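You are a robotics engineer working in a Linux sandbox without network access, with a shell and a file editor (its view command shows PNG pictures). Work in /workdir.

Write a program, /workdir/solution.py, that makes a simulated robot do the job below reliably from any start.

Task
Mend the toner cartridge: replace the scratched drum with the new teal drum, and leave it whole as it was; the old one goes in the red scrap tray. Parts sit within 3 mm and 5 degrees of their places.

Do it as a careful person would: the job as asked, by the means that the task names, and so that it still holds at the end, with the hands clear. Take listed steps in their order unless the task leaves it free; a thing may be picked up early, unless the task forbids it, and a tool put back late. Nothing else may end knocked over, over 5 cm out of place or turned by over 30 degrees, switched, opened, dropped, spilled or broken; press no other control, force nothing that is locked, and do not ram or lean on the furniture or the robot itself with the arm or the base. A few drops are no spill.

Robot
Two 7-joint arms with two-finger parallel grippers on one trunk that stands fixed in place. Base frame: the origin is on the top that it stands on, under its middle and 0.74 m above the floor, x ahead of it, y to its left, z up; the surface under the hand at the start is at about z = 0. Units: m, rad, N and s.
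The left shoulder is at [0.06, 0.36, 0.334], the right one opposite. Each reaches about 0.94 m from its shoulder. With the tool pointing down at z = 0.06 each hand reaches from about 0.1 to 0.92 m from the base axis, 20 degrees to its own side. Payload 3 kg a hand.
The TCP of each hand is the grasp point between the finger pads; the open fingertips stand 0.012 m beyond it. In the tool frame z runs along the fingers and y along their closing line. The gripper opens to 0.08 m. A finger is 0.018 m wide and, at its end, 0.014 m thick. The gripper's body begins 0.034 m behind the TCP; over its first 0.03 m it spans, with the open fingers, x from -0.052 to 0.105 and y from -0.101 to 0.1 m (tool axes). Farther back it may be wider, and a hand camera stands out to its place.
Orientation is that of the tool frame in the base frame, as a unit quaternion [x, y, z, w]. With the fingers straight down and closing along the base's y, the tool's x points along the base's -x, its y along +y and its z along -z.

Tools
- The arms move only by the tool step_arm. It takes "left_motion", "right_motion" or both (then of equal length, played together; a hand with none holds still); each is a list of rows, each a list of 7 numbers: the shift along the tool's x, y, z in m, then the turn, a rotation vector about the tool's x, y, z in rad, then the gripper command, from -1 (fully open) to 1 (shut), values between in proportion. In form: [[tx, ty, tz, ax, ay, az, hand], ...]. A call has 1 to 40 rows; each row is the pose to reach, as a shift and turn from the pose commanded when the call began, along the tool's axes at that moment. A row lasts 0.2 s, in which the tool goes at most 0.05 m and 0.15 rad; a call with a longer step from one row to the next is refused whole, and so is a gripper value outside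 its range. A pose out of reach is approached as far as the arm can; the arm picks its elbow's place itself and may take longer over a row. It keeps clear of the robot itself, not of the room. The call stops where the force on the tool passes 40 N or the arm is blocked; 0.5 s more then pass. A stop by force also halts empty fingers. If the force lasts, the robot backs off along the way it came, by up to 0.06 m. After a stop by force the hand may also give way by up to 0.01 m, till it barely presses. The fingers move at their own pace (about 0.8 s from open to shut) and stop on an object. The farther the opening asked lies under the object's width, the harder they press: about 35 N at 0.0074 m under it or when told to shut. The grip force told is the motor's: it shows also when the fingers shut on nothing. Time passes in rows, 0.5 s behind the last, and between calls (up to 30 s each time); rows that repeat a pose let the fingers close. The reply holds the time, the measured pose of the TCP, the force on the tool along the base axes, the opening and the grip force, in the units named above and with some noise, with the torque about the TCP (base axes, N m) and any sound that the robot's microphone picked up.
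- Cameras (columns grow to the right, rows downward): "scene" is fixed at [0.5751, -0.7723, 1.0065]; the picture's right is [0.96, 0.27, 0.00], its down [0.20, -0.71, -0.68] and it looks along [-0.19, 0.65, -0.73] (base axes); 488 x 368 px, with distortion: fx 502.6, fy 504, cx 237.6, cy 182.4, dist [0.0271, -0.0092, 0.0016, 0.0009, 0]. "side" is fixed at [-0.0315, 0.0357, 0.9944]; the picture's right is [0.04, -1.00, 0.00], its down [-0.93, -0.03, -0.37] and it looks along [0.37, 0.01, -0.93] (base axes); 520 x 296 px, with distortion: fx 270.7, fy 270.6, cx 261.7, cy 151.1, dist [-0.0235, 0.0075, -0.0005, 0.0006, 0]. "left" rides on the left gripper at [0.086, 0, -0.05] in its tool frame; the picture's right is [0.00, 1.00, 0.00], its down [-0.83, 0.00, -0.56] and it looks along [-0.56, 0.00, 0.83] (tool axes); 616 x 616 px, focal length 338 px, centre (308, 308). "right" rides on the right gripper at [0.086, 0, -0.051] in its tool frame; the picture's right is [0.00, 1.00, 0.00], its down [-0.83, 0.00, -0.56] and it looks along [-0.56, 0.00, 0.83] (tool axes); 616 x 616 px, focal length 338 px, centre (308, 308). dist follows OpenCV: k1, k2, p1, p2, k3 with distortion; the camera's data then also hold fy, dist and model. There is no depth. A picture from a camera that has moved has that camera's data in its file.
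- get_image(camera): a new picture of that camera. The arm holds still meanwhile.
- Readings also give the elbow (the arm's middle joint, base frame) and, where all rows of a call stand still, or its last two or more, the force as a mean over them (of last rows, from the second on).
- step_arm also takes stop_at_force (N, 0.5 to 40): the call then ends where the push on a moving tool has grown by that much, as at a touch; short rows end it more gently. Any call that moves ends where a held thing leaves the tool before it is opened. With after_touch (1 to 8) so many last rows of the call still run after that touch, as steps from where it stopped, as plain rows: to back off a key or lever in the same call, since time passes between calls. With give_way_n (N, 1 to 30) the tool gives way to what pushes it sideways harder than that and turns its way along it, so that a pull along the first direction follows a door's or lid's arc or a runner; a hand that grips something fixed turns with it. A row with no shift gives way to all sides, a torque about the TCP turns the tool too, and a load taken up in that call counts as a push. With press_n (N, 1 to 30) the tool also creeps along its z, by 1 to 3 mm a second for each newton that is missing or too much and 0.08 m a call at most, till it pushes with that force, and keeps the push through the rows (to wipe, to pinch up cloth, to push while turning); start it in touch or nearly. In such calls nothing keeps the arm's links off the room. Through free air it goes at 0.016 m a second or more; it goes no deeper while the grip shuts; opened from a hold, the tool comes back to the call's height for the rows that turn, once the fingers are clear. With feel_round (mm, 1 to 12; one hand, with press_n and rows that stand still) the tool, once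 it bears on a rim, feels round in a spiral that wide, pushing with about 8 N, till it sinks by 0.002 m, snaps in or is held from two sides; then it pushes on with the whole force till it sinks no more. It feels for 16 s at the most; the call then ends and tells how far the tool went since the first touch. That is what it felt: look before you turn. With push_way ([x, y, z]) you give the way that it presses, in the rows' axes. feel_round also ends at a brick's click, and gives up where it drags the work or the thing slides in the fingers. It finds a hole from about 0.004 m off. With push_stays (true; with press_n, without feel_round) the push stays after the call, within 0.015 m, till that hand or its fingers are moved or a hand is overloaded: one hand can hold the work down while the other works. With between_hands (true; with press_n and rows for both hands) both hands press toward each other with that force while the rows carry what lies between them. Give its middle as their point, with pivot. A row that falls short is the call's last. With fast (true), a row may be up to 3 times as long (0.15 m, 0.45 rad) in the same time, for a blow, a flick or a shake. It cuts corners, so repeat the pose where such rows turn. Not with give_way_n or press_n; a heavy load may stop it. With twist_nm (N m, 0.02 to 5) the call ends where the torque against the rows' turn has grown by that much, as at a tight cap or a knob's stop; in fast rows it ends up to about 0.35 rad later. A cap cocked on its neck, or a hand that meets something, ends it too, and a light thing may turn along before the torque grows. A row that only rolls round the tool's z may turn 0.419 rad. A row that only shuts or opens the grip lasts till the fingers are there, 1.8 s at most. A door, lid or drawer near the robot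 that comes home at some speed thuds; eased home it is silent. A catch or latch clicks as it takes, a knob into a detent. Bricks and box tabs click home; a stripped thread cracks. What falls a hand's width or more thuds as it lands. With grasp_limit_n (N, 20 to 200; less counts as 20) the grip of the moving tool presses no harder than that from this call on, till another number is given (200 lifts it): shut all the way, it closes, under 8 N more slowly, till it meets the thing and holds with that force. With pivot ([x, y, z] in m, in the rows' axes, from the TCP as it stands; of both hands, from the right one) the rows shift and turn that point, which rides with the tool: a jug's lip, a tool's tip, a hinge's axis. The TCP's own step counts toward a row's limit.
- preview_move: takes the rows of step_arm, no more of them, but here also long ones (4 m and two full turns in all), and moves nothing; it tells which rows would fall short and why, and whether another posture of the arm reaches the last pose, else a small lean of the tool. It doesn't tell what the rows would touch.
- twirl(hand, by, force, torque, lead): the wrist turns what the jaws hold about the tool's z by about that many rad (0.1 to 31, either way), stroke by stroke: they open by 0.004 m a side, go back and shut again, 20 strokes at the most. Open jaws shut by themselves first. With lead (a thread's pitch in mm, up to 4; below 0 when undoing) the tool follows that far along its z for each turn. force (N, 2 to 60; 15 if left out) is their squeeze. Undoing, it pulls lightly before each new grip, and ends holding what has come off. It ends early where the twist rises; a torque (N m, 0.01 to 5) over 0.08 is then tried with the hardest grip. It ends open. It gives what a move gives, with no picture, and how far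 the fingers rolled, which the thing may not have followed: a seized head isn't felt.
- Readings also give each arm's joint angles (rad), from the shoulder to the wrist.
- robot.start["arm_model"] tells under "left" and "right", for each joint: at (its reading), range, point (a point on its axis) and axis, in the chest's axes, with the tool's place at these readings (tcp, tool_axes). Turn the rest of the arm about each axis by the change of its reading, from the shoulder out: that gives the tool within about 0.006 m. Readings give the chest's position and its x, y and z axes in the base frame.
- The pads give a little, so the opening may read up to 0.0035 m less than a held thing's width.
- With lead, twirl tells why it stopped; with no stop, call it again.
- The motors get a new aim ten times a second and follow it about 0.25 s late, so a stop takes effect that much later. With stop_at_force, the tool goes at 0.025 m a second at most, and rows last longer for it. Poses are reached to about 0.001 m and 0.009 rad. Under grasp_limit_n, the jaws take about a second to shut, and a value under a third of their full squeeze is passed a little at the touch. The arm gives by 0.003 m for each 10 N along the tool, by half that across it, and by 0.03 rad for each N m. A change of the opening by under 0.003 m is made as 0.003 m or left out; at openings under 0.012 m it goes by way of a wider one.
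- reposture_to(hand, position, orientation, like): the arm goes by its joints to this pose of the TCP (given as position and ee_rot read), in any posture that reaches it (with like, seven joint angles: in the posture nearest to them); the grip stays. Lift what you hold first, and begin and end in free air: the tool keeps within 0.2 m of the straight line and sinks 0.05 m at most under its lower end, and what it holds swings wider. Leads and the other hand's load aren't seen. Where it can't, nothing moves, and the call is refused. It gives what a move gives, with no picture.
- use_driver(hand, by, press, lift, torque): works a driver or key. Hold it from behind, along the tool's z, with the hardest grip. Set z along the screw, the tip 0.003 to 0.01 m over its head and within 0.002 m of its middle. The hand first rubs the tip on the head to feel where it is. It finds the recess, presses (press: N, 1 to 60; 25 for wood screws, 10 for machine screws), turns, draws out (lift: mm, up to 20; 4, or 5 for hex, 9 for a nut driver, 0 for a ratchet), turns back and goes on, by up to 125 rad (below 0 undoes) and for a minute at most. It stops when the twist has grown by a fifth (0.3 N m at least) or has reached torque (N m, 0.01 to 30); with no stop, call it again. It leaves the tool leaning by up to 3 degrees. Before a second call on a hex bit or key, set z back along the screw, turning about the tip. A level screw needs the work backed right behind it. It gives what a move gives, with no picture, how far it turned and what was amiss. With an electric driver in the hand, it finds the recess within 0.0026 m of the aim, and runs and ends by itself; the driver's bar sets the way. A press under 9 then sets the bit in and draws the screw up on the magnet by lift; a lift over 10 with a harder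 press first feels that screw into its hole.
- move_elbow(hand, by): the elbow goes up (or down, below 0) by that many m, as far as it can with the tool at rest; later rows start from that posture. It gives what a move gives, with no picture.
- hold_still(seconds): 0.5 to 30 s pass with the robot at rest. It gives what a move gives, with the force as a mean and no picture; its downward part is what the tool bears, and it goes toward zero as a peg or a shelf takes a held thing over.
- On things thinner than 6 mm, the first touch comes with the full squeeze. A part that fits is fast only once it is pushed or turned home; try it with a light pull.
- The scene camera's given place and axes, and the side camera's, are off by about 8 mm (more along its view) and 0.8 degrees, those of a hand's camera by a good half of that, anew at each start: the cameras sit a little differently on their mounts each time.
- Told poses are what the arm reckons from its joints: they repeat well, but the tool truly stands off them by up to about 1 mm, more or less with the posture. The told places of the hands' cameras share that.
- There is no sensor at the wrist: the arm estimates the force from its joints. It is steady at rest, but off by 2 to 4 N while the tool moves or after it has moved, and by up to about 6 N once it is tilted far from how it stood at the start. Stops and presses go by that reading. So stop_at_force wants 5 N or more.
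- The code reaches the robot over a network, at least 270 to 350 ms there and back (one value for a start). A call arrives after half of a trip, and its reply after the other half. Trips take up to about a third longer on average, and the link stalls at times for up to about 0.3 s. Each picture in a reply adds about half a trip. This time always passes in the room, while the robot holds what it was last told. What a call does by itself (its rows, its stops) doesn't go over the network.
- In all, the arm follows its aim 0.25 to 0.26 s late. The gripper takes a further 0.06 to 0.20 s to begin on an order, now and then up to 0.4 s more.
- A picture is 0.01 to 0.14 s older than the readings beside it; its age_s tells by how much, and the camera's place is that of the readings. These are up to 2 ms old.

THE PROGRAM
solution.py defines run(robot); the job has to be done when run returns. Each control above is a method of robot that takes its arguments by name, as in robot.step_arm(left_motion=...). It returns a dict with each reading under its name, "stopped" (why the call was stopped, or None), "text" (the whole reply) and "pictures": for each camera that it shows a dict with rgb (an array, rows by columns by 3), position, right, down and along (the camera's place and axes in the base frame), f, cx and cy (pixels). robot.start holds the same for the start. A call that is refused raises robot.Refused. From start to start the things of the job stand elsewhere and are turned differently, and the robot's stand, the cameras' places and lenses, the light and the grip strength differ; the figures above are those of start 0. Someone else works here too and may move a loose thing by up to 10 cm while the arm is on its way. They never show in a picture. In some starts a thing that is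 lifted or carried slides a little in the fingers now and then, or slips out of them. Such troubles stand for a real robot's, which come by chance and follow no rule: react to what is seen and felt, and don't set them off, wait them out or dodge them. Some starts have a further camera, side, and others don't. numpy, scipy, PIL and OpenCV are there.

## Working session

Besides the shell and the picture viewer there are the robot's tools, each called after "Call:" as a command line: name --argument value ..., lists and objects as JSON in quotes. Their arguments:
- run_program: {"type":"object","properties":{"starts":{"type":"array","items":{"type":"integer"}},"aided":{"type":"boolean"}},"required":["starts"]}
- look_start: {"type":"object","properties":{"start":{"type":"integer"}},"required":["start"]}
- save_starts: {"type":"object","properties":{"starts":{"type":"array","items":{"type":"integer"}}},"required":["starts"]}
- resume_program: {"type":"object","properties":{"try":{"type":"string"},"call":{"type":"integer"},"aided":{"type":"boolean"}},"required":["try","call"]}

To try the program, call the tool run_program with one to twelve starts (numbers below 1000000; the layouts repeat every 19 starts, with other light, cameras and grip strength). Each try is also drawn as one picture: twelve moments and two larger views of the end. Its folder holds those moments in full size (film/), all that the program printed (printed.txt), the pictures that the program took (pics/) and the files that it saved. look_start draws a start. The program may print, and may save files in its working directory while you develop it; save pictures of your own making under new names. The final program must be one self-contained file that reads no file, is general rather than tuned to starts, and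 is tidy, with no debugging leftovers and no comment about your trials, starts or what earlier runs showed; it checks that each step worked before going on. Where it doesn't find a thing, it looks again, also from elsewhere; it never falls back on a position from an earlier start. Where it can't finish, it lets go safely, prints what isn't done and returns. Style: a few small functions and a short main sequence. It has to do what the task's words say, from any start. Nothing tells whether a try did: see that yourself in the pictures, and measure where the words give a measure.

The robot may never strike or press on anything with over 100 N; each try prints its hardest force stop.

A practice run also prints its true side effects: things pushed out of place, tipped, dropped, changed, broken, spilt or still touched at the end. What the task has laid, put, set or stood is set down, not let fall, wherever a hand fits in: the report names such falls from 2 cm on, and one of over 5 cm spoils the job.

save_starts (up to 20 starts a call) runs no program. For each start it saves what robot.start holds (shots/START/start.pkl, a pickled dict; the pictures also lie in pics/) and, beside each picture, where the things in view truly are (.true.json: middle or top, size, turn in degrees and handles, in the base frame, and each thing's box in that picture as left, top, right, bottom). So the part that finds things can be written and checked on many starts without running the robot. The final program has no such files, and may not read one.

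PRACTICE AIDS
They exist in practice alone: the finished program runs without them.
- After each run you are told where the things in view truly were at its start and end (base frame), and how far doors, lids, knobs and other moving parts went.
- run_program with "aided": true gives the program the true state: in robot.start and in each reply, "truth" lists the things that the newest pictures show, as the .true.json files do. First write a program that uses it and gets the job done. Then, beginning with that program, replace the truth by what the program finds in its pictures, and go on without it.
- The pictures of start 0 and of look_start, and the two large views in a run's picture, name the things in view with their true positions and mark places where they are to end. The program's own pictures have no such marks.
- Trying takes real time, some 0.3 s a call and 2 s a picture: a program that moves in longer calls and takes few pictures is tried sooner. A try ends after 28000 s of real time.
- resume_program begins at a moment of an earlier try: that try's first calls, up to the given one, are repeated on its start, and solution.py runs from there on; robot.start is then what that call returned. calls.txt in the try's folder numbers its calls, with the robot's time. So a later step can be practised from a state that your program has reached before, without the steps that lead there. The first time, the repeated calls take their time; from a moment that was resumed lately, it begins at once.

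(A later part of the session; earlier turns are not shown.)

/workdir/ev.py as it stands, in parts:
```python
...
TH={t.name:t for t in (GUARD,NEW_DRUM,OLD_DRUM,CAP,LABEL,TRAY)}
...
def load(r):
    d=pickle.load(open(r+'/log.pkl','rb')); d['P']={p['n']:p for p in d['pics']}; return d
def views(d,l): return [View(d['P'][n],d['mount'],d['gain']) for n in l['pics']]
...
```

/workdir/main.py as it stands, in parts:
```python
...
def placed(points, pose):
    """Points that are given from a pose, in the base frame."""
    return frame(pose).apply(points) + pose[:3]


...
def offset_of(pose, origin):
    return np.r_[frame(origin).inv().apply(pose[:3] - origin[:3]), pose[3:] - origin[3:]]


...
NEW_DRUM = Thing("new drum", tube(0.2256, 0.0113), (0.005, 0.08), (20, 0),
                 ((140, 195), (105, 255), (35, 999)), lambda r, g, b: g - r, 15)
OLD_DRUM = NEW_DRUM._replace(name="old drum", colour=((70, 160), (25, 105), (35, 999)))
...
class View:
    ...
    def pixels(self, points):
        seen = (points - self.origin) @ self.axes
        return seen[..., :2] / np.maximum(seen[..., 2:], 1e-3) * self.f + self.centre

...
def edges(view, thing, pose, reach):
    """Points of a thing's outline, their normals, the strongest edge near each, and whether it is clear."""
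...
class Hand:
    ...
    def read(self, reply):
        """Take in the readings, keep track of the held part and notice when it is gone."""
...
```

View /workdir/view/m.png

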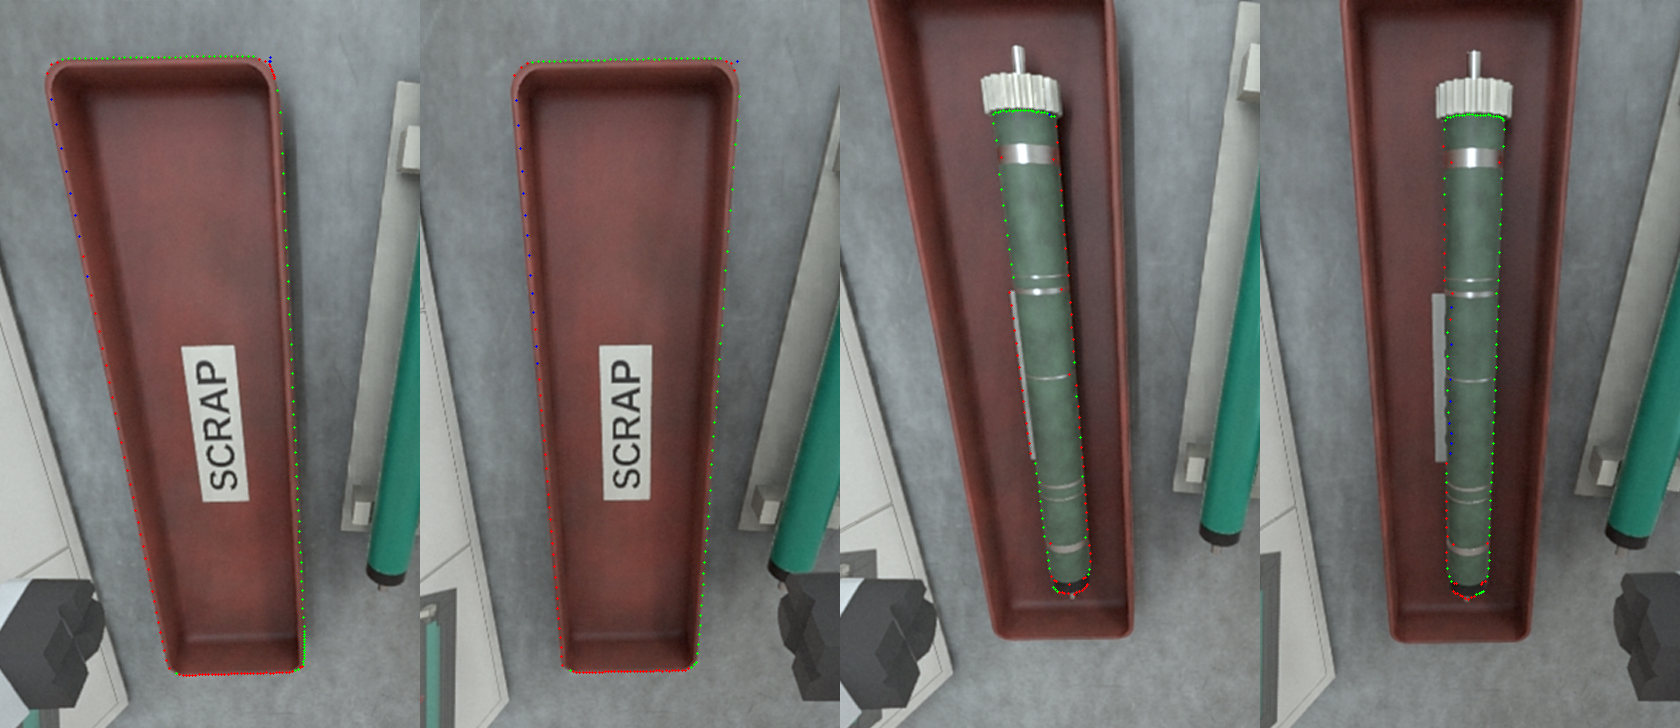

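```bash
cd /workdir && sed -i 's/lambda r, g, b: g - r, 15/lambda r, g, b: np.maximum(g - r, 0), 15/' main.py && cat > fd.py <<'E'
exec(open('ev.py').read().split("def one")[0])
name=sys.argv[1]; th0=TH[name]; data=[]
for r in [r for a in sys.argv[2:] for r in sorted(glob.glob('runs/'+a+'*'))]:
    d=load(r); L=[l for l in d['looks'] if l['thing']==name and l['true'] is not None and l['tilt']<2 or (l['thing']==name and 'drum' in name)]
    for l in L[:1]+L[-1:]: data.append((views(d,l),l['true']))
for V,t in data:
    sc=np.array([1.,1,1]); pose=t.copy()
    for reach in (8,4,3,2):
        th=th0._replace(shape=th0.shape*sc); seen=[edges(v,th,pose,reach) for v in V]
        def m(x):
            s=np.array([x[4],x[5],x[5] if 'drum' in name else 1])
            return np.concatenate([((v.pixels(placed(p*s,np.r_[x[:4],0,0]))-e)*n).sum(1)*c for v,(p,n,e,c) in zip(V,seen)])
        x=least_squares(m,np.r_[pose[:4],1,1],loss='cauchy',f_scale=reach/5,x_scale=[.01,.01,.01,5,.05,.05]).x
        pose=np.r_[x[:4],0,0]; sc=sc*[x[4],x[5],x[5] if 'drum' in name else 1]
    print(round(t[2]*1000),(offset_of(pose,t)*K)[:4],np.ptp(th0.shape*sc,axis=0)*1000,'%.2f'%(abs(m(x))<1).mean())
E
for t in "scrap tray" "old drum" "new drum" guard cap cartridge; do echo $t; python3 fd.py "$t" 032 | head -8; done
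```

```text
scrap tray
30 [-0.1 -0.2 -0.6 -0. ] [308.5  83.4  30. ] 0.93
30 [ 0.5 -0.5 -1.1 -0. ] [309.6  83.7  30. ] 0.92
30 [-0.5 -0.2  0.6  0. ] [307.   82.7  30. ] 0.92
30 [-0.1 -0.2 -0.   0. ] [307.8  83.   30. ] 0.93
30 [-0.8 -0.9 -1.  -0. ] [309.9  83.8  30. ] 0.93
30 [-0.4 -0.8 -1.3 -0.1] [310.1  84.1  30. ] 0.95
30 [-0.1  0.  -1.3  0.1] [310.3  83.9  30. ] 0.92
30 [-0.6 -0.  -0.1  0. ] [308.6  83.5  30. ] 0.93
old drum
17 [0.4 0.4 0.  0.1] [224.4  22.1  22.1] 0.92
17 [0.4 0.4 0.  0.1] [224.4  22.1  22.1] 0.92
17 [-0.4  0.1  0.5 -0.1] [224.1  22.1  22.1] 0.95
17 [-0.4  0.1  0.5 -0.1] [224.1  22.1  22.1] 0.95
17 [-0.6 -1.   0.8  0.3] [224.1  21.8  21.8] 0.87
17 [-0.6 -1.   0.8  0.3] [224.1  21.8  21.8] 0.87
17 [-0.4  0.2  0.7 -0.3] [224.3  22.   22. ] 0.92
17 [-0.4  0.2  0.7 -0.3] [224.3  22.   22. ] 0.92
new drum
26 [ 0.5 -0.2  0.4  0.2] [225.5  22.9  22.9] 1.00
43 [ 3.   0.3  1.5 -0.1] [228.4  24.3  24.3] 0.72
26 [-0.3  0.1 -0.5 -0.1] [225.7  23.1  23.1] 0.99
26 [-0.3  0.1 -0.5 -0.1] [225.7  23.1  23.1] 0.99
26 [ 0.9  0.  -0.2 -0.2] [226.3  22.9  22.9] 0.99
34 [-0.1  0.1 -0.1 -0.1] [224.9  23.8  23.8] 0.99
26 [ 0.2 -1.2 -0.2  0. ] [226.2  23.2  23.2] 0.99
34 [-0.3 -1.2 -0.6 -0.4] [225.4  23.8  23.8] 1.00
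guard
10 [-0.3  0.1  1.7  0.1] [243.5  57.4  10.5] 0.95
10 [-0.3  0.1  1.7  0.1] [243.5  57.4  10.5] 0.95
10 [ 1.  -0.1 -0.1 -0.1] [245.6  58.   10.5] 0.97
10 [ 0.7  0.3  0.8 -0.3] [244.6  57.8  10.5] 0.98
10 [-0.7 -0.   1.2  0.1] [244.3  58.1  10.5] 1.00
10 [ 0.2 -0.2 -1.   0.1] [246.6  58.7  10.5] 1.00
10 [-0.6  0.7  1.6 -0. ] [244.3  57.6  10.5] 0.92
10 [-0.5  1.   2.1  0. ] [243.8  57.6  10.5] 0.91
cap
68 [ 0.5 -0.7 -0.7 -0.2] [10.7 25.5  0. ] 1.00
68 [ 0.3 -0.2 -1.  -0. ] [10.6 25.6  0. ] 1.00
68 [ 0.4  0.1 -0.3 -0.1] [10.7 25.4  0. ] 1.00
68 [-0.1 -0.5 -0.5 -0.2] [10.7 25.5  0. ] 1.00
68 [-0.1 -1.1 -0.6 -0. ] [10.6 25.5  0. ] 1.00
68 [-0.9 -0.7  0.2  0.2] [10.7 25.4  0. ] 1.00
68 [-0.8  0.   0.  -0. ] [10.7 25.5  0. ] 1.00
68 [-0.7 -0.3  0.1 -0.1] [10.7 25.4  0. ] 1.00
cartridge
50 [ 0.5 -0.9 -0.3 -0. ] [84.5 24.5  0. ] 1.00
50 [ 0.9 -0.2 -0.4  0.1] [84.5 24.5  0. ] 1.00
50 [-0.4  0.2 -0.2  0. ] [84.1 24.2  0. ] 1.00
50 [-0.8  0.2 -0.6  0.1] [84.2 24.3  0. ] 1.00
50 [ 0.6 -1.2 -0.4  0. ] [84.6 24.5  0. ] 1.00
50 [ 0.6 -1.   0.1 -0.1] [84.3 24.4  0. ] 1.00
50 [-0.4 -1.4 -0.2 -0. ] [84.3 24.2  0. ] 1.00
50 [-0.9 -1.3 -0.5 -0.6] [84.7 24.3  0. ] 1.00
```

```bash
cd /workdir && wc -l main.py dev.py && cat main.py
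```

```text
  589 main.py
   45 dev.py
  634 total
"""Replace the drum of a toner cartridge.

The right hand looks and handles every part; the left hand holds the cartridge down while a
part is pulled off. A pose is (x, y, z, yaw, lean, roll), in metres and degrees. A thing's x
runs along the drum, and a hand at a thing's pose points down and closes across it.
"""
import itertools
import re
from collections import namedtuple
from dataclasses import dataclass

import cv2
import numpy as np
from scipy.ndimage import gaussian_filter1d, map_coordinates
from scipy.optimize import least_squares
from scipy.spatial.transform import Rotation as Rot


class Trouble(Exception):
    """A step did not work."""


# ---------------------------------------------------------------- geometry

DOWN = Rot.from_euler("y", 180, degrees=True)


def frame(pose):
    return Rot.from_euler("ZYX", pose[3:], degrees=True)


def placed(points, pose):
    """Points that are given from a pose, in the base frame."""
    return frame(pose).apply(points) + pose[:3]


def beside(pose, offset):
    """The pose that is shifted along this one's axes, and turned if the offset has angles too."""
    return np.r_[placed(offset[:3], pose), pose[3:] + np.r_[offset, 0, 0, 0][3:6]]


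def offset_of(pose, origin):
    return np.r_[frame(origin).inv().apply(pose[:3] - origin[:3]), pose[3:] - origin[3:]]


def at_height(pose, z):
    return np.r_[pose[:2], z, pose[3:]]


def raised(pose, by):
    return at_height(pose, pose[2] + by)


def apart(a, b):
    return np.linalg.norm(a[:2] - b[:2])


def within(pose, goal, tolerance):
    return np.all(abs(offset_of(pose, goal)[:len(tolerance)]) <= tolerance)


def box(length, width, height):
    return np.array(list(itertools.product((-length / 2, length / 2), (-width / 2, width / 2), (-height, 0))))


def tube(length, radius):
    turns = np.radians(np.arange(0, 360, 15))
    return np.array([[x, radius * np.cos(a), radius * np.sin(a)] for a in turns for x in (-length / 2, length / 2)])


# ---------------------------------------------------------------- the things

# shape: its corners; levels: the heights between which it may lie; tilts: how far it may lean and roll;
# colour: ranges of hue, saturation and value; cue: what makes it stand out, from red, green and blue;
# marks: how many pixels of another colour may cross it.
Thing = namedtuple("Thing", "name shape levels tilts colour cue marks", defaults=[1])
GUARD = Thing("guard", box(0.2444, 0.0577, 0.0105), (0.005, 0.08), (20, 50),
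              ((10, 32), (150, 255), (50, 999)), lambda r, g, b: r - b)
NEW_DRUM = Thing("new drum", tube(0.2256, 0.0113), (0.005, 0.08), (20, 0),
                 ((140, 195), (105, 255), (35, 999)), lambda r, g, b: np.maximum(g - r, 0), 15)
OLD_DRUM = NEW_DRUM._replace(name="old drum", colour=((70, 160), (25, 105), (35, 999)))
CAP = Thing("cap", box(0.0103, 0.0252, 0), (0.01, 0.08), (30, 30),
            ((-60, 300), (0, 110), (100, 999)), lambda r, g, b: (r + g + b) ** 3 / 3e5)
LABEL = Thing("cartridge", box(0.0845, 0.0246, 0), (0.0498, 0.0498), (0, 0),
              ((-60, 300), (0, 90), (100, 999)), lambda r, g, b: r + g + b)
TRAY = Thing("scrap tray", box(0.305, 0.079, 0.03), (0.03, 0.03), (0, 0),
             ((-20, 17), (75, 200), (30, 999)), lambda r, g, b: r - g)

# width: between the pads; opening: for coming and going; carry: the TCP's height on the way;
# holds: the hand's offsets from the part that will do, the best first.
Grip = namedtuple("Grip", "width opening carry holds")
GUARD_GRIP = Grip(0.0133, 0.035, 0.10, [(0, 0, 0.02)])
DRUM_GRIP = Grip(0.0225, 0.031, 0.10, [(x, 0, 0.0065) for x in (0, 0.015, 0.03, 0.045, 0.06, -0.06)])
CAP_GRIP = {end: Grip(0.0251, 0.032, 0.085, [(0.003 * end, 0, 0.001, 0, -lean * end, 0) for lean in (0, 6, 12)])
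            for end in (1, -1)}

# Offsets from the cartridge's pose, which is on the table under the middle of its drum.
LABEL_PLACE = np.array([0, -0.0612, 0.0498])
GUARD_SEAT, DRUM_SEAT = np.array([0, -0.009, 0.052]), np.array([0, 0, 0.034])
CAP_SEAT = {end: (0.133 * end, 0, 0.055) for end in (1, -1)}
CAP_REST = {end: (0.1 * end, -0.0612, 0.068) for end in (1, -1)}

# Where the left hand presses on the hopper, clear of the right arm.
GUARD_BRACE = (0.11, -0.058, 0.0498, -54, 45, 17)
CAP_BRACE = {1: (-0.03, -0.058, 0.0498, -115, 50, -20), -1: (0.035, -0.058, 0.0498, -100, 42, -8)}

GUARD_ON_TABLE, DRUM_IN_TRAY = 0.01, (0, 0.005, -0.013)
SEATED, ASIDE = (0.002, 0.0025, 0.002), (0.03, 0.03, 0.005)
ATTEMPTS = 6

PARK = np.array([0.5, 0.4, 0.45, 0, 0, 0])
OVERVIEW = np.array([0.28, 0.08, 0.30, 90, 25, 0])
SURVEY = np.array([(0.36, 0.05, 0.28, 0, 15, 0), OVERVIEW, (0.26, 0.05, 0.28, 180, 10, 0),
                   (0.28, 0.0, 0.17, 90, -5, 0), (0.2, 0.08, 0.14, 90, 15, 0), (0.3, 0.25, 0.25, 90, 10, 0)])
SEARCH = ((0, 0, 0), (-0.08, 0, 0.1), (0.08, 0, 0.1), (0, 0.07, 0.04), (0, -0.07, 0.04))
OWN_FEET = ((0.06, 0.36, 0.085), (0.06, -0.36, 0.085), (0, 0, 0.06))


# ---------------------------------------------------------------- seeing

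MAP_CORNER, MAP_CELL = np.array([-0.1, -0.35]), 0.001
MAP = MAP_CORNER + MAP_CELL * np.mgrid[:700, :950].T


class View:
    """A picture of the hand camera, with the camera's place corrected for how it sits on its mount."""

    def __init__(self, picture, mount, gain=1):
        axes = np.array([picture["right"], picture["down"], picture["along"]]).T
        self.origin = picture["position"] + axes @ mount[:3]
        self.axes = axes @ Rot.from_rotvec(mount[3:]).as_matrix()
        self.rgb, self.f = np.float32(picture["rgb"] * gain), picture["f"]
        self.centre = np.array([picture["cx"], picture["cy"]]) - 0.5

    def pixels(self, points):
        seen = (points - self.origin) @ self.axes
        return seen[..., :2] / np.maximum(seen[..., 2:], 1e-3) * self.f + self.centre

    def rays(self, pixels):
        rays = np.c_[(pixels - self.centre) / self.f, np.ones(len(pixels))] @ self.axes.T
        return rays / np.linalg.norm(rays, axis=1, keepdims=True)

    def colours(self, points):
        return cv2.remap(self.rgb, self.pixels(points).astype(np.float32), None, cv2.INTER_LINEAR)


def blur(image, sigma):
    return cv2.GaussianBlur(image, (0, 0), sigma)


def calibrate(pictures):
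    """The shift and turn of the camera on its mount at which the rays to common features meet."""
    sift = cv2.SIFT_create(3000, contrastThreshold=0.012)
    features = [sift.detectAndCompute(cv2.cvtColor(p["rgb"], cv2.COLOR_RGB2GRAY), None) for p in pictures]
    pairs = []
    for (i, (keys_a, marks_a)), (j, (keys_b, marks_b)) in itertools.combinations(enumerate(features), 2):
        matches = [m for m, n in cv2.BFMatcher().knnMatch(marks_a, marks_b, k=2) if m.distance < 0.75 * n.distance]
        both = np.array([keys_a[m.queryIdx].pt + keys_b[m.trainIdx].pt for m in matches]).reshape(-1, 4)
        pairs.append((i, j, both[np.linalg.norm(both[:, :2] - both[:, 2:], axis=1) > 4]))

    def misses(mount):
        views, out = [View(p, mount) for p in pictures], [mount[:3] / 0.01, mount[3:] / 0.02]
        for i, j, both in pairs:
            a, b, base = views[i].rays(both[:, :2]), views[j].rays(both[:, 2:]), views[j].origin - views[i].origin
            across_a, across_b = np.cross(base, a), np.cross(base, b)
            out.append(views[i].f * (across_a * b).sum(1) / np.sqrt((across_a ** 2 + across_b ** 2).sum(1)))
        return np.concatenate(out)

    mount = np.zeros(6)
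    for scale in (6, 2, 0.5):
        mount = least_squares(misses, mount, loss="cauchy", f_scale=scale, x_scale=0.01).x
    return mount


def blobs(view, thing):
    """The hulls of the areas that have a thing's colour, taken at ever higher brightness."""
    hsv = cv2.cvtColor(blur(view.rgb, 0.8), cv2.COLOR_RGB2HSV)
    hsv[..., 0], hsv[..., 1] = (hsv[..., 0] + 60) % 360 - 60, hsv[..., 1] * 255
    coloured = cv2.inRange(hsv, *np.array(thing.colour, float).T.copy())
    for floor in range(thing.colour[2][0], 260, 15):
        mask = cv2.morphologyEx(coloured * (hsv[..., 2] > floor), cv2.MORPH_OPEN, np.ones((3, 3)))
        mask = cv2.morphologyEx(mask, cv2.MORPH_CLOSE, np.ones((thing.marks, thing.marks)))
        for contour in cv2.findContours(mask, cv2.RETR_LIST, cv2.CHAIN_APPROX_SIMPLE)[0]:
            if cv2.contourArea(contour) > 150:
                yield cv2.convexHull(contour)[:, 0]


def patches(views, thing):
    """Rough poses of the patches that have a thing's colour and size, the best first."""
    size, found = np.ptp(thing.shape, axis=0)[:2], []
    for view in views:
        for hull in blobs(view, thing):
            rays = view.rays(hull)
            middle, sides, yaw = cv2.minAreaRect(np.float32(rays[:, :2] / -rays[:, 2:]))
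            if (sides[0] > sides[1]) != (size[0] > size[1]):
                sides, yaw = sides[::-1], yaw + 90
            depth = view.origin[2] - np.clip(view.origin[2] - size.max() / max(sides), *thing.levels)
            misfit = np.max(abs(depth * np.array(sides) - size) / (0.005 + 0.15 * size))
            if misfit < 1:
                found.append((misfit, [*(view.origin + depth * np.r_[middle, -1]), yaw % 180, 0, 0]))
    return distinct([np.array(pose) for _, pose in sorted(found)], 0.005)


def distinct(poses, gap):
    kept = []
    for pose in poses:
        if all(np.linalg.norm((pose - other)[:3]) > gap for other in kept):
            kept.append(pose)
    return kept


def rim(pixels):
    """Points along the hull of these pixels, as weights of the pixels, and the outward normals there."""
    hull = cv2.convexHull(pixels.astype(np.float32), returnPoints=False).ravel()
    weights, normals, unit = [], [], np.eye(len(pixels))
    for a, b in zip(hull, np.roll(hull, -1)):
        side = pixels[b] - pixels[a]
        length = np.linalg.norm(side)
        count = int(min(40, length / 2 + 0.5))
        for share in (np.arange(count) + 0.5) / max(count, 1):
            weights.append((1 - share) * unit[a] + share * unit[b])
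            normals.append([side[1] / length, -side[0] / length])
    return np.array(weights), np.array(normals)


def edges(view, thing, pose, reach):
    """Points of a thing's outline, their normals, the strongest edge near each, and whether it is clear."""
    weights, normals = rim(view.pixels(placed(thing.shape, pose)))
    points, steps = weights @ thing.shape, np.arange(-reach - 2, reach + 2.1, 0.25)
    lines = view.pixels(placed(points, pose))[:, None] + steps[:, None] * normals[:, None]
    colours = [map_coordinates(view.rgb[..., c], [lines[..., 1], lines[..., 0]], order=1, cval=np.nan) for c in range(3)]
    falls = np.nan_to_num(-gaussian_filter1d(thing.cue(*colours), 3, order=1, axis=1))[:, 8:-8]
    clear = falls.max(1) > max(0.2, 0.3 * np.percentile(falls.max(1), 75))
    return points, normals, lines[np.arange(len(lines)), falls.argmax(1) + 8], clear


def outline(views, thing, pose, tilts):
    """Fit a thing's outline to the edges in the pictures: how well its ends and sides fit, and its pose."""
    play = np.array([0.008, 0.008, min(0.01, np.ptp(thing.levels)), 5, *np.multiply(tilts, 0.4)]) + 1e-6
    for reach in (14, 8, 4, 2):
        seen = [edges(view, thing, pose, reach) for view in views]

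        def misses(trial):
            return np.concatenate([((view.pixels(placed(points, trial)) - edge) * normals).sum(1) * clear
                                   for view, (points, normals, edge, clear) in zip(views, seen)])

        pose = least_squares(misses, pose, bounds=(pose - play, pose + play), loss="cauchy", f_scale=reach / 5, x_scale=play).x
    points, _, _, clear = map(np.concatenate, zip(*seen))
    fits, side = clear & (abs(misses(pose)) < 1.3), np.trunc(points[:, 0] / thing.shape[:, 0].max() * 1.001)
    return min(fits[side == k].sum() / max(1, (side == k).sum()) for k in (-1, 0, 1)), pose


def find(views, thing, near):
    """The exact pose of a thing that these views show near a rough one, lying flat if that fits; or None."""
    roughs = [pose for pose in patches(views, thing) if apart(pose, near) < 0.13][:12]
    for tilts, enough in (((0, 0), 0.7), (thing.tilts, 0.45)):
        fit, pose = max((outline(views, thing, pose, tilts) for pose in roughs), key=lambda f: f[0], default=(0, None))
        if fit > enough:
            pose[3] += 180 * round((near[3] - pose[3]) / 180)
            return pose
    return None


def bare_table(views):
    """A mask of the map where the table is bare: grey, without edges, and of the same grain in two views."""
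    grains = []
    for view in views:
        plan = blur(view.colours(np.dstack([MAP, 0 * MAP[..., 0]])), 1.5) + 1
        light = np.log(plan.mean(2))
        plain = (np.hypot(*np.gradient(light)) < 0.035) & (plan.min(2) > np.maximum(30, 0.65 * plan.max(2)))
        plain = cv2.morphologyEx(plain.astype(np.uint8), cv2.MORPH_OPEN, np.ones((15, 15)))
        grain = np.clip(light - blur(light, 3), -0.02, 0.02) * plain
        grains.append((grain / np.sqrt(blur(grain ** 2, 10) + 1e-6), plain > 0))
    return np.any([(blur(a * b, 10) > 0.45) & plain_a & plain_b
                   for (a, plain_a), (b, plain_b) in itertools.combinations(grains, 2)], axis=0)


def free_places(views, taken, near):
    """Poses with room for the guard on the bare table, outside the taken (pose, length, width), the best first."""
    free = bare_table(views).astype(np.uint8)
    for pose, length, width in taken:
        corners = (placed(box(length, width, 0), pose)[:, :2] - MAP_CORNER) / MAP_CELL
        cv2.fillConvexPoly(free, cv2.convexHull(corners.astype(np.int32)), 0)
    for x, y, radius in OWN_FEET:
        free[np.linalg.norm(MAP - [x, y], axis=2) < radius] = 0
    room = cv2.distanceTransform(free, cv2.DIST_L2, 3) * MAP_CELL
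    poses = np.array([(x, y, GUARD_ON_TABLE, yaw, 0, 0)
                      for x in np.arange(0.04, 0.34, 0.005) for y in np.arange(-0.2, 0.42, 0.01) for yaw in (90, 180)])
    spine = np.outer(np.linspace(-0.11, 0.11, 23), [1, 0, 0])
    cells = np.array([(placed(spine, pose)[:, :2] - MAP_CORNER) / MAP_CELL for pose in poses]).astype(int)
    gaps = room[cells[..., 1], cells[..., 0]].min(1) - 0.031
    merit = np.minimum(gaps, 0.015) - 0.03 * np.linalg.norm(poses[:, :2] - near[:2], axis=1)
    return distinct(poses[[i for i in np.argsort(-merit) if gaps[i] > 0.003]], 0.025)


# ---------------------------------------------------------------- moving

class Hand:
    def __init__(self, robot, side):
        self.robot, self.side, self.pose = robot, side, np.zeros(6)
        self.width, self.load = 0.08, None
        self.read(robot.start)

    def read(self, reply):
        """Take in the readings, keep track of the held part and notice when it is gone."""
        self.reply, self.opening = reply, reply[self.side + "_opening"]
        angles = (Rot.from_quat(reply[self.side + "_ee_rot"]) * DOWN).as_euler("ZYX", degrees=True)
        angles[0] += 360 * round((self.pose[3] - angles[0]) / 360)
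        self.pose = np.r_[reply[self.side + "_position"], angles]
        if self.load:
            part = self.load
            part.pose = beside(self.pose, -part.hold)
            if self.opening < part.grip.width - 0.006:
                self.load = None
                raise Trouble(f"the {part.thing.name} slipped out of the fingers")

    def steps(self, way, step, turn=7):
        poses = [self.pose]
        for pose in way:
            change = pose - poses[-1]
            count = int(max(np.linalg.norm(change[:3]) / step, np.linalg.norm(change[3:]) / turn)) + 1
            poses.extend(np.linspace(poses[-1], pose, count + 1)[1:])
        return poses[1:]

    def motion(self, poses):
        back = (frame(self.pose) * DOWN).inv()
        rows = [[*back.apply((p - self.pose)[:3]), *(back * frame(p) * DOWN).as_rotvec(), 1 - self.width / 0.04] for p in poses]
        return {self.side + "_motion": np.array(rows).tolist()}

    def play(self, poses, **options):
        """Go through the poses, a row each, and return what the robot told."""
        told = ""
        while poses:
            self.read(self.robot.step_arm(**self.motion(poses[:40]), **options))
            stop, told = self.reply["stopped"] or "", told + self.reply["text"]
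            if "left the tool" in stop:
                poses = poses[int(re.search(r"row (\d+)", stop)[1]) - 1:]
            elif stop and "stop_at_force" not in options:
                raise Trouble(f"the {self.side} hand {stop}")
            else:
                poses = [] if stop else poses[40:]
        return told

    def reaches(self, pose):
        poses = self.steps([at_height(pose, 0.12), pose], 0.04, 15)
        return "every row is in reach" in self.robot.preview_move(**self.motion(poses))["text"]

    def move(self, *way, step=0.04):
        return self.play(self.steps(way, step))

    def travel(self, pose, height):
        """Up to that height, across, and down to the pose; wide turns are made away from the trunk."""
        height, via = max(height, pose[2]), [pose]
        if abs(pose[3] - self.pose[3]) > 30 and height < 0.25:
            via = [np.array([0.28, 0.08, 0, yaw, 0, 0]) for yaw in (self.pose[3], pose[3])] + via
        self.move(at_height(self.pose, max(height, self.pose[2])), *(at_height(p, height) for p in via), pose)

    def hover(self, pose, height):
        """Come to a pose from above, in two goes: the second takes out what the first left over."""
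        self.travel(raised(pose, 0.01), height)
        self.move(pose, step=0.004)
        if np.linalg.norm((self.pose - pose)[:3]) > 0.003:
            raise Trouble(f"the {self.side} hand cannot reach its place")

    def lower(self, pose, force=6, step=0.0015):
        """Go straight down to the pose, slowly, unless something pushes back first."""
        return self.play(self.steps([at_height(pose, self.pose[2] - step), pose], step), stop_at_force=force)

    def jaws(self, width):
        self.width, self.load = width, None
        self.play([self.pose] * 4)


# ---------------------------------------------------------------- the job

@dataclass
class Part:
    thing: Thing
    grip: Grip
    seat: tuple
    rest: callable
    brace: tuple = None
    fast: bool = True
    pose: np.ndarray = None
    hold: np.ndarray = None


class Job:
    def __init__(self, robot):
        self.robot, self.left, self.right = robot, Hand(robot, "left"), Hand(robot, "right")
        self.guard = Part(GUARD, GUARD_GRIP, GUARD_SEAT, lambda: self.free_place, GUARD_BRACE)
        self.old = Part(OLD_DRUM, DRUM_GRIP, DRUM_SEAT, lambda: beside(self.find_tray(), DRUM_IN_TRAY))
        self.new = Part(NEW_DRUM, DRUM_GRIP, DRUM_SEAT, lambda: self.spare, fast=False)
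        self.caps = [Part(CAP, CAP_GRIP[end], CAP_SEAT[end], lambda end=end: beside(self.find_cartridge(), CAP_REST[end]),
                          CAP_BRACE[end]) for end in (-1, 1)]

    def picture(self, pose, height):
        self.right.travel(pose, height)
        return self.robot.get_image(camera="right")["pictures"]["right"]

    def survey(self):
        for hand in (self.left, self.right):
            hand.move(at_height(hand.pose, 0.4))
        self.left.width = 0
        self.left.move(PARK)
        pictures = [self.picture(pose, self.right.pose[2]) for pose in SURVEY]
        self.mount = calibrate(pictures)
        self.gain = 120 / np.median([p["rgb"] for p in pictures], axis=(0, 1, 2))
        self.views = [View(p, self.mount, self.gain) for p in pictures]
        self.body = beside(self.glimpse(GUARD), -GUARD_SEAT)
        self.tray = self.glimpse(TRAY)
        self.new.pose = self.spare = self.locate(NEW_DRUM, self.glimpse(NEW_DRUM))

    def glimpse(self, thing):
        for pose in patches(self.views, thing):
            return pose
        raise Trouble(f"the {thing.name} is not to be seen")

    def look(self, thing, near, search=(0, 0, 0)):
        """Two views of a place, from side by side above it."""
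        self.right.width = 0 if self.right.load else 0.08
        ahead = 0.075 - 0.35 * np.ptp(thing.shape[:, 0])
        middle = beside(np.r_[near[:2], 0.175, near[3], 0, 0], np.add(search, (ahead, 0, 0)))
        middle[0] = np.clip(middle[0], 0.19, 0.42)
        return [View(self.picture(beside(middle, (0, y, 0, 0, 10, 0)), 0.13), self.mount, self.gain) for y in (0.03, -0.03)]

    def locate(self, thing, near):
        """The exact pose of a thing, seen from right above it; if it is gone, it is searched for."""
        for search in SEARCH:
            pose = find(self.look(thing, near, search), thing, near)
            if pose is not None and (any(search) or apart(pose, near) > 0.03):
                pose = find(self.look(thing, pose), thing, pose)
            if pose is not None:
                return pose
        raise Trouble(f"the {thing.name} is not to be found")

    def find_cartridge(self):
        self.body = beside(self.locate(LABEL, beside(self.body, LABEL_PLACE)), -LABEL_PLACE)
        return self.body

    def find_tray(self):
        self.tray = self.locate(TRAY, self.tray)
        return self.tray

    def holds(self, part, *poses):
        """The ways to hold a part that are in reach at all these poses, with a little to spare."""
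        spare = np.array([0.003, 0, 0, 0, 0, 0])
        return (h for h in part.grip.holds if all(self.right.reaches(beside(pose - spare, h)) for pose in poses))

    def grasp(self, part, goal):
        hand, hold = self.right, next(self.holds(part, part.pose, goal), None)
        if hold is None:
            raise Trouble(f"the {part.thing.name} is out of reach")
        pose, hand.width = beside(part.pose, hold), part.grip.opening
        hand.hover(raised(pose, 0.022), 0.11)
        hand.lower(pose, 12, 0.003)
        hand.jaws(0)
        part.hold = offset_of(hand.pose, part.pose) * [1, 0, 1, 0, 1, 0]
        if abs(hand.opening - part.grip.width) > 0.003 or hand.pose[2] > pose[2] + 0.005:
            self.release(part)
            raise Trouble(f"the fingers missed the {part.thing.name}")
        hand.load = part

    def release(self, part):
        self.right.jaws(part.grip.opening)
        self.right.move(raised(self.right.pose, 0.04), step=0.015)

    def pull_off(self, part):
        """Pull the held part out of its seat while the left hand holds the cartridge down."""
        left, right = self.left, self.right
        over = raised(beside(beside(self.body, part.brace), (0, 0, 0.012)), 0.024)
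        back = beside(over, (0, 0, 0.13))
        try:
            left.move(at_height(back, 0.32), back, over)
            if np.linalg.norm((left.pose - over)[:3]) > 0.006:
                raise Trouble("the left hand cannot reach the cartridge")
            left.lower(raised(over, -0.026))
            down = (frame(left.pose) * DOWN).inv().apply([0, 0, -1]).tolist()
            left.play([left.pose] * 8, press_n=28, push_stays=True, push_way=down)
            right.move(raised(right.pose, 0.014), step=0.002)
        finally:
            up = raised(left.pose, 0.02)
            back = beside(up, (0, 0, 0.13))
            left.move(up, back, at_height(back, 0.32), PARK)
        right.read(left.reply)

    def set_down(self, part, goal, force=6):
        """Lower the held part until it bears: what was told, and how far above its goal it stopped."""
        hand, pose = self.right, beside(goal, part.hold)
        hand.hover(raised(pose, 0.018), part.grip.carry)
        told = hand.lower(raised(pose, -0.0004 * force - 0.004), force)
        if not hand.reply["stopped"]:
            raise Trouble(f"nothing bears the {part.thing.name}")
        return told, hand.pose[2] - pose[2]

    def push_home(self, part, seat):
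        for x, y in ((0, 0), (1.5, 0), (-1.5, 0), (3, 0), (-3, 0), (0, 2), (0, -2)):
            told, proud = self.set_down(part, beside(seat, (x / 1000, y / 1000, 0)), 22 if part.brace else 6)
            part.fast = "snap" in told
            if part.fast or (not part.brace and proud < 0.004):
                return
        raise Trouble(f"the {part.thing.name} does not go into its seat")

    def free_hand(self):
        part = self.right.load
        if part:
            self.set_down(part, part.rest())
            self.release(part)

    def bring(self, part, to_seat):
        """Look where a part is: if it is not yet in its seat, or at its rest, move it there."""
        goal = None if to_seat else part.rest()
        seat = beside(self.find_cartridge(), part.seat)
        goal = seat if to_seat else goal
        part.pose = seat if part.fast else self.locate(part.thing, part.pose)
        if within(part.pose, goal, SEATED if to_seat else ASIDE) and not (to_seat and part.brace and not part.fast):
            return True
        in_seat = within(part.pose, seat, (0.004, 0.004, 0.003))
        self.grasp(part, goal)
        part.fast = False
        if in_seat and part.brace:
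            self.pull_off(part)
        else:
            self.right.move(raised(self.right.pose, 0.025), step=0.005)
        (self.push_home if to_seat else self.set_down)(part, goal)
        self.release(part)
        return part.fast

    def slide(self, goal):
        """Look where the cartridge is: if it is not yet at the goal, slide it there by its guard."""
        if apart(self.find_cartridge(), goal) < 0.005:
            return True
        self.guard.pose, seat = beside(self.body, GUARD_SEAT), beside(goal, GUARD_SEAT)
        self.grasp(self.guard, seat)
        self.right.load = None
        try:
            self.right.move(beside(seat, self.guard.hold), step=0.004)
        finally:
            self.release(self.guard)
        self.body = goal
        return False

    def insist(self, step, *arguments):
        """Repeat a step until it finds its work done."""
        for _ in range(ATTEMPTS):
            try:
                self.free_hand()
                if step(*arguments):
                    return
            except Trouble as trouble:
                print("Trying again:", trouble)
        raise Trouble("a step keeps failing")

    def make_room(self):
        """Slide the cartridge so that both caps are in reach, and choose a place for the guard."""
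        body = self.find_cartridge()
        for self.shift in (0, -0.025, -0.045):
            seats = [beside(body, np.add(cap.seat, (self.shift + 0.008 * np.sign(cap.seat[0]), 0, 0))) for cap in self.caps]
            if all(any(self.holds(cap, seat)) for cap, seat in zip(self.caps, seats)):
                break
        if self.shift:
            self.insist(self.slide, beside(body, (self.shift, 0, 0)))
        taken = [(beside(self.body, (0, -0.028, 0)), 0.29, 0.11), (self.tray, 0.315, 0.09), (self.spare, 0.27, 0.06)]
        places = (p for p in free_places(self.views, taken, self.body) if any(self.holds(self.guard, p - [0.005, 0, 0, 0, 0, 0])))
        self.free_place = next(places, None)
        if self.free_place is None:
            raise Trouble("there is no free place for the guard")

    def slide_back(self):
        if self.shift:
            self.insist(self.slide, beside(self.find_cartridge(), (-self.shift, 0, 0)))

    def finish(self):
        self.right.travel(OVERVIEW, 0.2)


def run(robot):
    job = Job(robot)
    try:
        job.survey()
        job.make_room()
        for part in (job.guard, *job.caps, job.old):
            job.insist(job.bring, part, False)
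        for part in (job.new, *job.caps[::-1], job.guard):
            job.insist(job.bring, part, True)
        job.slide_back()
        job.finish()
    except Trouble as trouble:
        print("Not done:", trouble)
```

```bash
cd /workdir && cat dev.py && cat lg.py tx.py pv.py ev.py sh.py && ls runs | tail -20
```

```text
# ---- development wrapper
import pickle as _pk, inspect as _in, traceback as _tb
_run = run
_FALLBACK = True
_DROP = None
_NM = {'guard': ('drum guard', -0.005), 'new drum': ('new teal drum', 0), 'old drum': ('scratched drum', 0), 'cap': ('bearing cap', 0.009), 'scrap tray': ('red scrap tray', 0.015), 'cartridge': ('refilled toner cartridge', 0)}
class _Spy:
    def __init__(s, r):
        s._r, s.start, s.log, s.n, s.pics, s.looks, s.truth = r, r.start, [], 0, [], [], None
    def __getattr__(s, name):
        def call(**k):
            st = '>'.join([f.function for f in _in.stack(0)[1:] if f.function not in ('run', '_run', '<module>', 'play', '<genexpr>', '<listcomp>', '<lambda>', 'insist', '_run_code', '_run_module_as_main', 'run_path', '_run_module_code', '_look')][::-1])
            if _DROP and name == 'step_arm': k = _DROP(s, st, k)
            rep = getattr(s._r, name)(**k); s.n += 1
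            e = {a: b for a, b in rep.items() if a != 'pictures'}; e.update(n=s.n, call=name, stack=st, opts={a: b for a, b in k.items() if 'motion' not in a}, side='left' if 'left_motion' in k else 'right')
            e['row'] = k.get(e['side'] + '_motion', [None])[-1]; s.log.append(e)
            s.truth = rep.get('truth') or s.truth
            if name == 'get_image':
                p = dict(rep['pictures'][k['camera']]); p['truth'] = rep.get('truth'); p['n'] = s.n; p['stack'] = st; s.pics.append(p)
            return rep
        return call
def run(robot):
    global find
    s = _Spy(robot); s.jobs = jobs = []
    init, find0 = Job.__init__, find
    def spy_init(self, r): jobs.append(self); init(self, r)
    def find(views, thing, near):
        pose = find0(views, thing, near); T = []
        for t in s.truth or []:
            if t['name'] == _NM[thing.name][0]:
                p = np.array([*t['centre'], t['yaw'], 0, 0.]); p[2] += _NM[thing.name][1]; p[3] += 180 * round((near[3] - p[3]) / 180)
                T.append((beside(p, (0, -0.0322, 0.0248)) if thing is LABEL else p, t.get('tilt', 0)))
        tp, tilt = min(T, key=lambda p: apart(p[0], near), default=(None, 0))
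        s.looks.append(dict(thing=thing.name, near=near.copy(), pics=[p['n'] for p in s.pics[-len(views):]], pose=None if pose is None else pose.copy(), true=tp, tilt=tilt))
        if tp is not None and (pose is None or np.linalg.norm((pose - tp)[:3]) > 0.003):
            print('vision', s.n, thing.name, None if pose is None else np.round((pose - tp)[:4] * [1e3, 1e3, 1e3, 1], 1))
            if _FALLBACK: return tp
        return pose
    Job.__init__ = spy_init
    try: _run(s)
    except Exception: print(_tb.format_exc()[-900:])
    j = jobs[0]
    _pk.dump(dict(log=s.log, pics=s.pics, looks=s.looks, mount=getattr(j, 'mount', None), gain=getattr(j, 'gain', None)), open('log.pkl', 'wb'))
import os,pickle,sys,numpy as np,re
from scipy.spatial.transform import Rotation as Rot
np.set_printoptions(precision=1,suppress=True,linewidth=250)
SH={'drum guard':'G','bearing cap':'C','scratched drum':'O','new teal drum':'N','refilled toner cartridge':'B','red scrap tray':'T','drum cradle':'K'}
def show(run,lo=0,hi=999):
    d=pickle.load(open(run+'/log.pkl','rb')); prev={}
    lastp={}; pe=None
    for e in d['log']:
        if pe is not None and 'left_position' in pe: lastp={s:(pe[s+'_position'],pe[s+'_ee_rot']) for s in('left','right')}
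        pe=e
        ch=[]
        cnt={}
        for t in e.get('truth',[]) or []:
            if t['name'] in SH:
                k=SH[t['name']]; cnt[k]=cnt.get(k,0)+1; v=(*t['centre'],t['yaw'])
                if v not in prev.get(k,[]): ch.append(f"{k}{np.array(v[:3])*1000} {t['yaw']:.0f}/{t.get('tilt',0):.0f}")
        for k in cnt: prev[k]=[(*t['centre'],t['yaw']) for t in e['truth'] if SH.get(t['name'])==k]
        if not lo<=e['n']<=hi or ('look' in e['stack'] and not ch and not e.get('stopped') and not os.environ.get('A')): continue
        st='>'.join(x[:7] for x in e['stack'].split('>') if x not in('run_path','_run_module_code'))
        if e['call']=='preview_move': print(e['n'],st,'OK' if 'every row' in e['text'] else e['text'][30:150]); continue
        s=e['side']
        if s+'_position' not in e: print(e['n'],st,*ch); continue
        err=''
        if e.get('row') and s in lastp:
            p0,q0=lastp[s]; tg=np.array(p0)+Rot.from_quat(q0).apply(e['row'][:3]); err='e'+str((np.array(e[s+'_position'])-tg)*1000)
        snd=[l for l in e['text'].split('\n') if 'heard' in l]
        print(e['n'],f"{e['time']:.0f}s",st,s[0].upper(),np.array(e[s+'_position'])*1000,err,f"o{e[s+'_opening']*1000:.1f} F{np.round(e[s+'_force']).astype(int)}",*snd,('STOP '+str(e['stopped'])[8:18]) if e['stopped'] else '',*ch)
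if __name__=='__main__': show(sys.argv[1],*map(int,sys.argv[2:]))
import pickle,sys,numpy as np
d=pickle.load(open('runs/'+sys.argv[1]+'/log.pkl','rb'))
for e in d['log']:
    if str(e['n']) in sys.argv[2].split(','):
        print(e['n'],[l for l in e['text'].split('\n') if not l.startswith(('left_','right_','time','chest','truth'))], e.get('right_joint angles'), e.get('right_elbow'))
import pickle,sys,cv2,numpy as np,os
out=[]
for a in sys.argv[2:]:
    r,ns=a.split(':'); d=pickle.load(open(f'runs/{r}/log.pkl','rb'))
    for p in d['pics']:
        if ns=='all' or str(p['n']) in ns.split(','):
            im=(255*(p['rgb'][...,::-1]/255.)**0.7).astype(np.uint8); S=int(os.environ.get('S',616)); im=cv2.resize(im,(S,S),interpolation=cv2.INTER_AREA)
            cv2.putText(im,f"{r} {p['n']}",(4,16),0,0.5,(0,255,255),1); out.append(im)
c=int(sys.argv[1])
while len(out)%c: out.append(out[0]*0)
cv2.imwrite('view/m.png',np.vstack([np.hstack(out[i:i+c]) for i in range(0,len(out),c)]))
exec(open('main.py').read())
import pickle,sys,time,glob,os,collections
from multiprocessing import Pool
np.set_printoptions(precision=1,suppress=True,linewidth=200)
K=np.array([1000,1000,1000,1,1,1])
TH={t.name:t for t in (GUARD,NEW_DRUM,OLD_DRUM,CAP,LABEL,TRAY)}
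ONLY=os.environ.get('T')
def load(r):
    d=pickle.load(open(r+'/log.pkl','rb')); d['P']={p['n']:p for p in d['pics']}; return d
def views(d,l): return [View(d['P'][n],d['mount'],d['gain']) for n in l['pics']]
def one(r):
    cv2.setNumThreads(1)
    d=load(r); out=[]; seen=set()
    for l in d['looks']:
        if l['true'] is None or (ONLY and l['thing'] not in ONLY.split(',')): continue
        key=(l['thing'],tuple(np.round(l['true'][:3]*400)))
        if key in seen and not ONLY: continue
        seen.add(key)
        th=TH[l['thing']]; V=views(d,l); t0=time.time(); p=find(V,th,l['near']); dt=time.time()-t0
        f=outline(V,th,l['true'] if p is None else p,(0,0))[0]
        out.append((l['thing'],round(l['true'][2]*1000/4)*4,r[5:],l['pics'][0],None if p is None else offset_of(p,l['true'])*K,f,dt,l['tilt']))
    return out
if __name__=='__main__':
    R=[r for a in sys.argv[1:] for r in sorted(glob.glob('runs/'+a+'*')) if os.path.exists(r+'/log.pkl')]
    with Pool(os.cpu_count()) as P: res=sum(P.map(one,R),[])
    G=collections.defaultdict(list)
    for x in res: G[x[:2]].append(x)
    for k in sorted(G):
        E=np.array([x[4] for x in G[k] if x[4] is not None]).reshape(-1,6); F=np.array([x[5] for x in G[k]])
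        print(k,'n',len(G[k]),'mean',E.mean(0)[:4] if len(E) else '','sd',E.std(0) if len(E) else '','fit min/med %.2f %.2f'%(F.min(),np.median(F)),'t%.1f'%max(x[6] for x in G[k]))
        for x in G[k]:
            if x[4] is None or np.abs(x[4][:3]).max()>float(os.environ.get('E',2)): print('     ',x[2],x[3],x[4],'%.2f'%x[5],x[7])
# sh.py run:picnumber ... : overlay of true (blue) and found (green) outline with edge points
exec(open('ev.py').read().split("def one")[0])
ims=[]; S=float(os.environ.get('S',1.4))
for a in sys.argv[1:]:
    r,n=a.split(':'); d=load('runs/'+r); l=[l for l in d['looks'] if int(n) in l['pics']][0]; th=TH[l['thing']]; V=views(d,l)
    p=find(V,th,l['near']); print(a,l['thing'],'true',None if l['true'] is None else l['true']*K,'found',None if p is None else p*K,[q*K for q in patches(V,th) if apart(q,l['near'])<.13][:4])
    if p is None and l['true'] is not None: p=outline(V,th,l['true'],(0,0))[1]
    if p is None: p=l['near']
    for v in V:
        im=cv2.resize((255*(v.rgb[...,::-1].clip(0,255)/255)**.8).astype(np.uint8),None,fx=S,fy=S,interpolation=cv2.INTER_CUBIC)
        pts,nr,e,c=edges(v,th,p,4); m=((v.pixels(placed(pts,p))-e)*nr).sum(1)
        for q,cc,mm in zip(e,c,m): cv2.circle(im,tuple(((q+.5)*S).astype(int)),1,(255,0,0) if not cc else (0,255,0) if abs(mm)<1.3 else (0,0,255),-1)
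        cx=int(np.clip(v.pixels(p[:3])[0]*S,150*S,466*S)); ims.append(im[:int(520*S),cx-int(150*S):cx+int(150*S)])
cv2.imwrite('view/m.png',np.hstack(ims))
024_start10
025_start0
026_start0
027_start0
027_start1
027_start10
027_start13
028_start0
028_start1
028_start10
028_start13
029_start1
030_start1
031_start1
032_start0
032_start1
032_start10
032_start12
032_start2
032_start5
```

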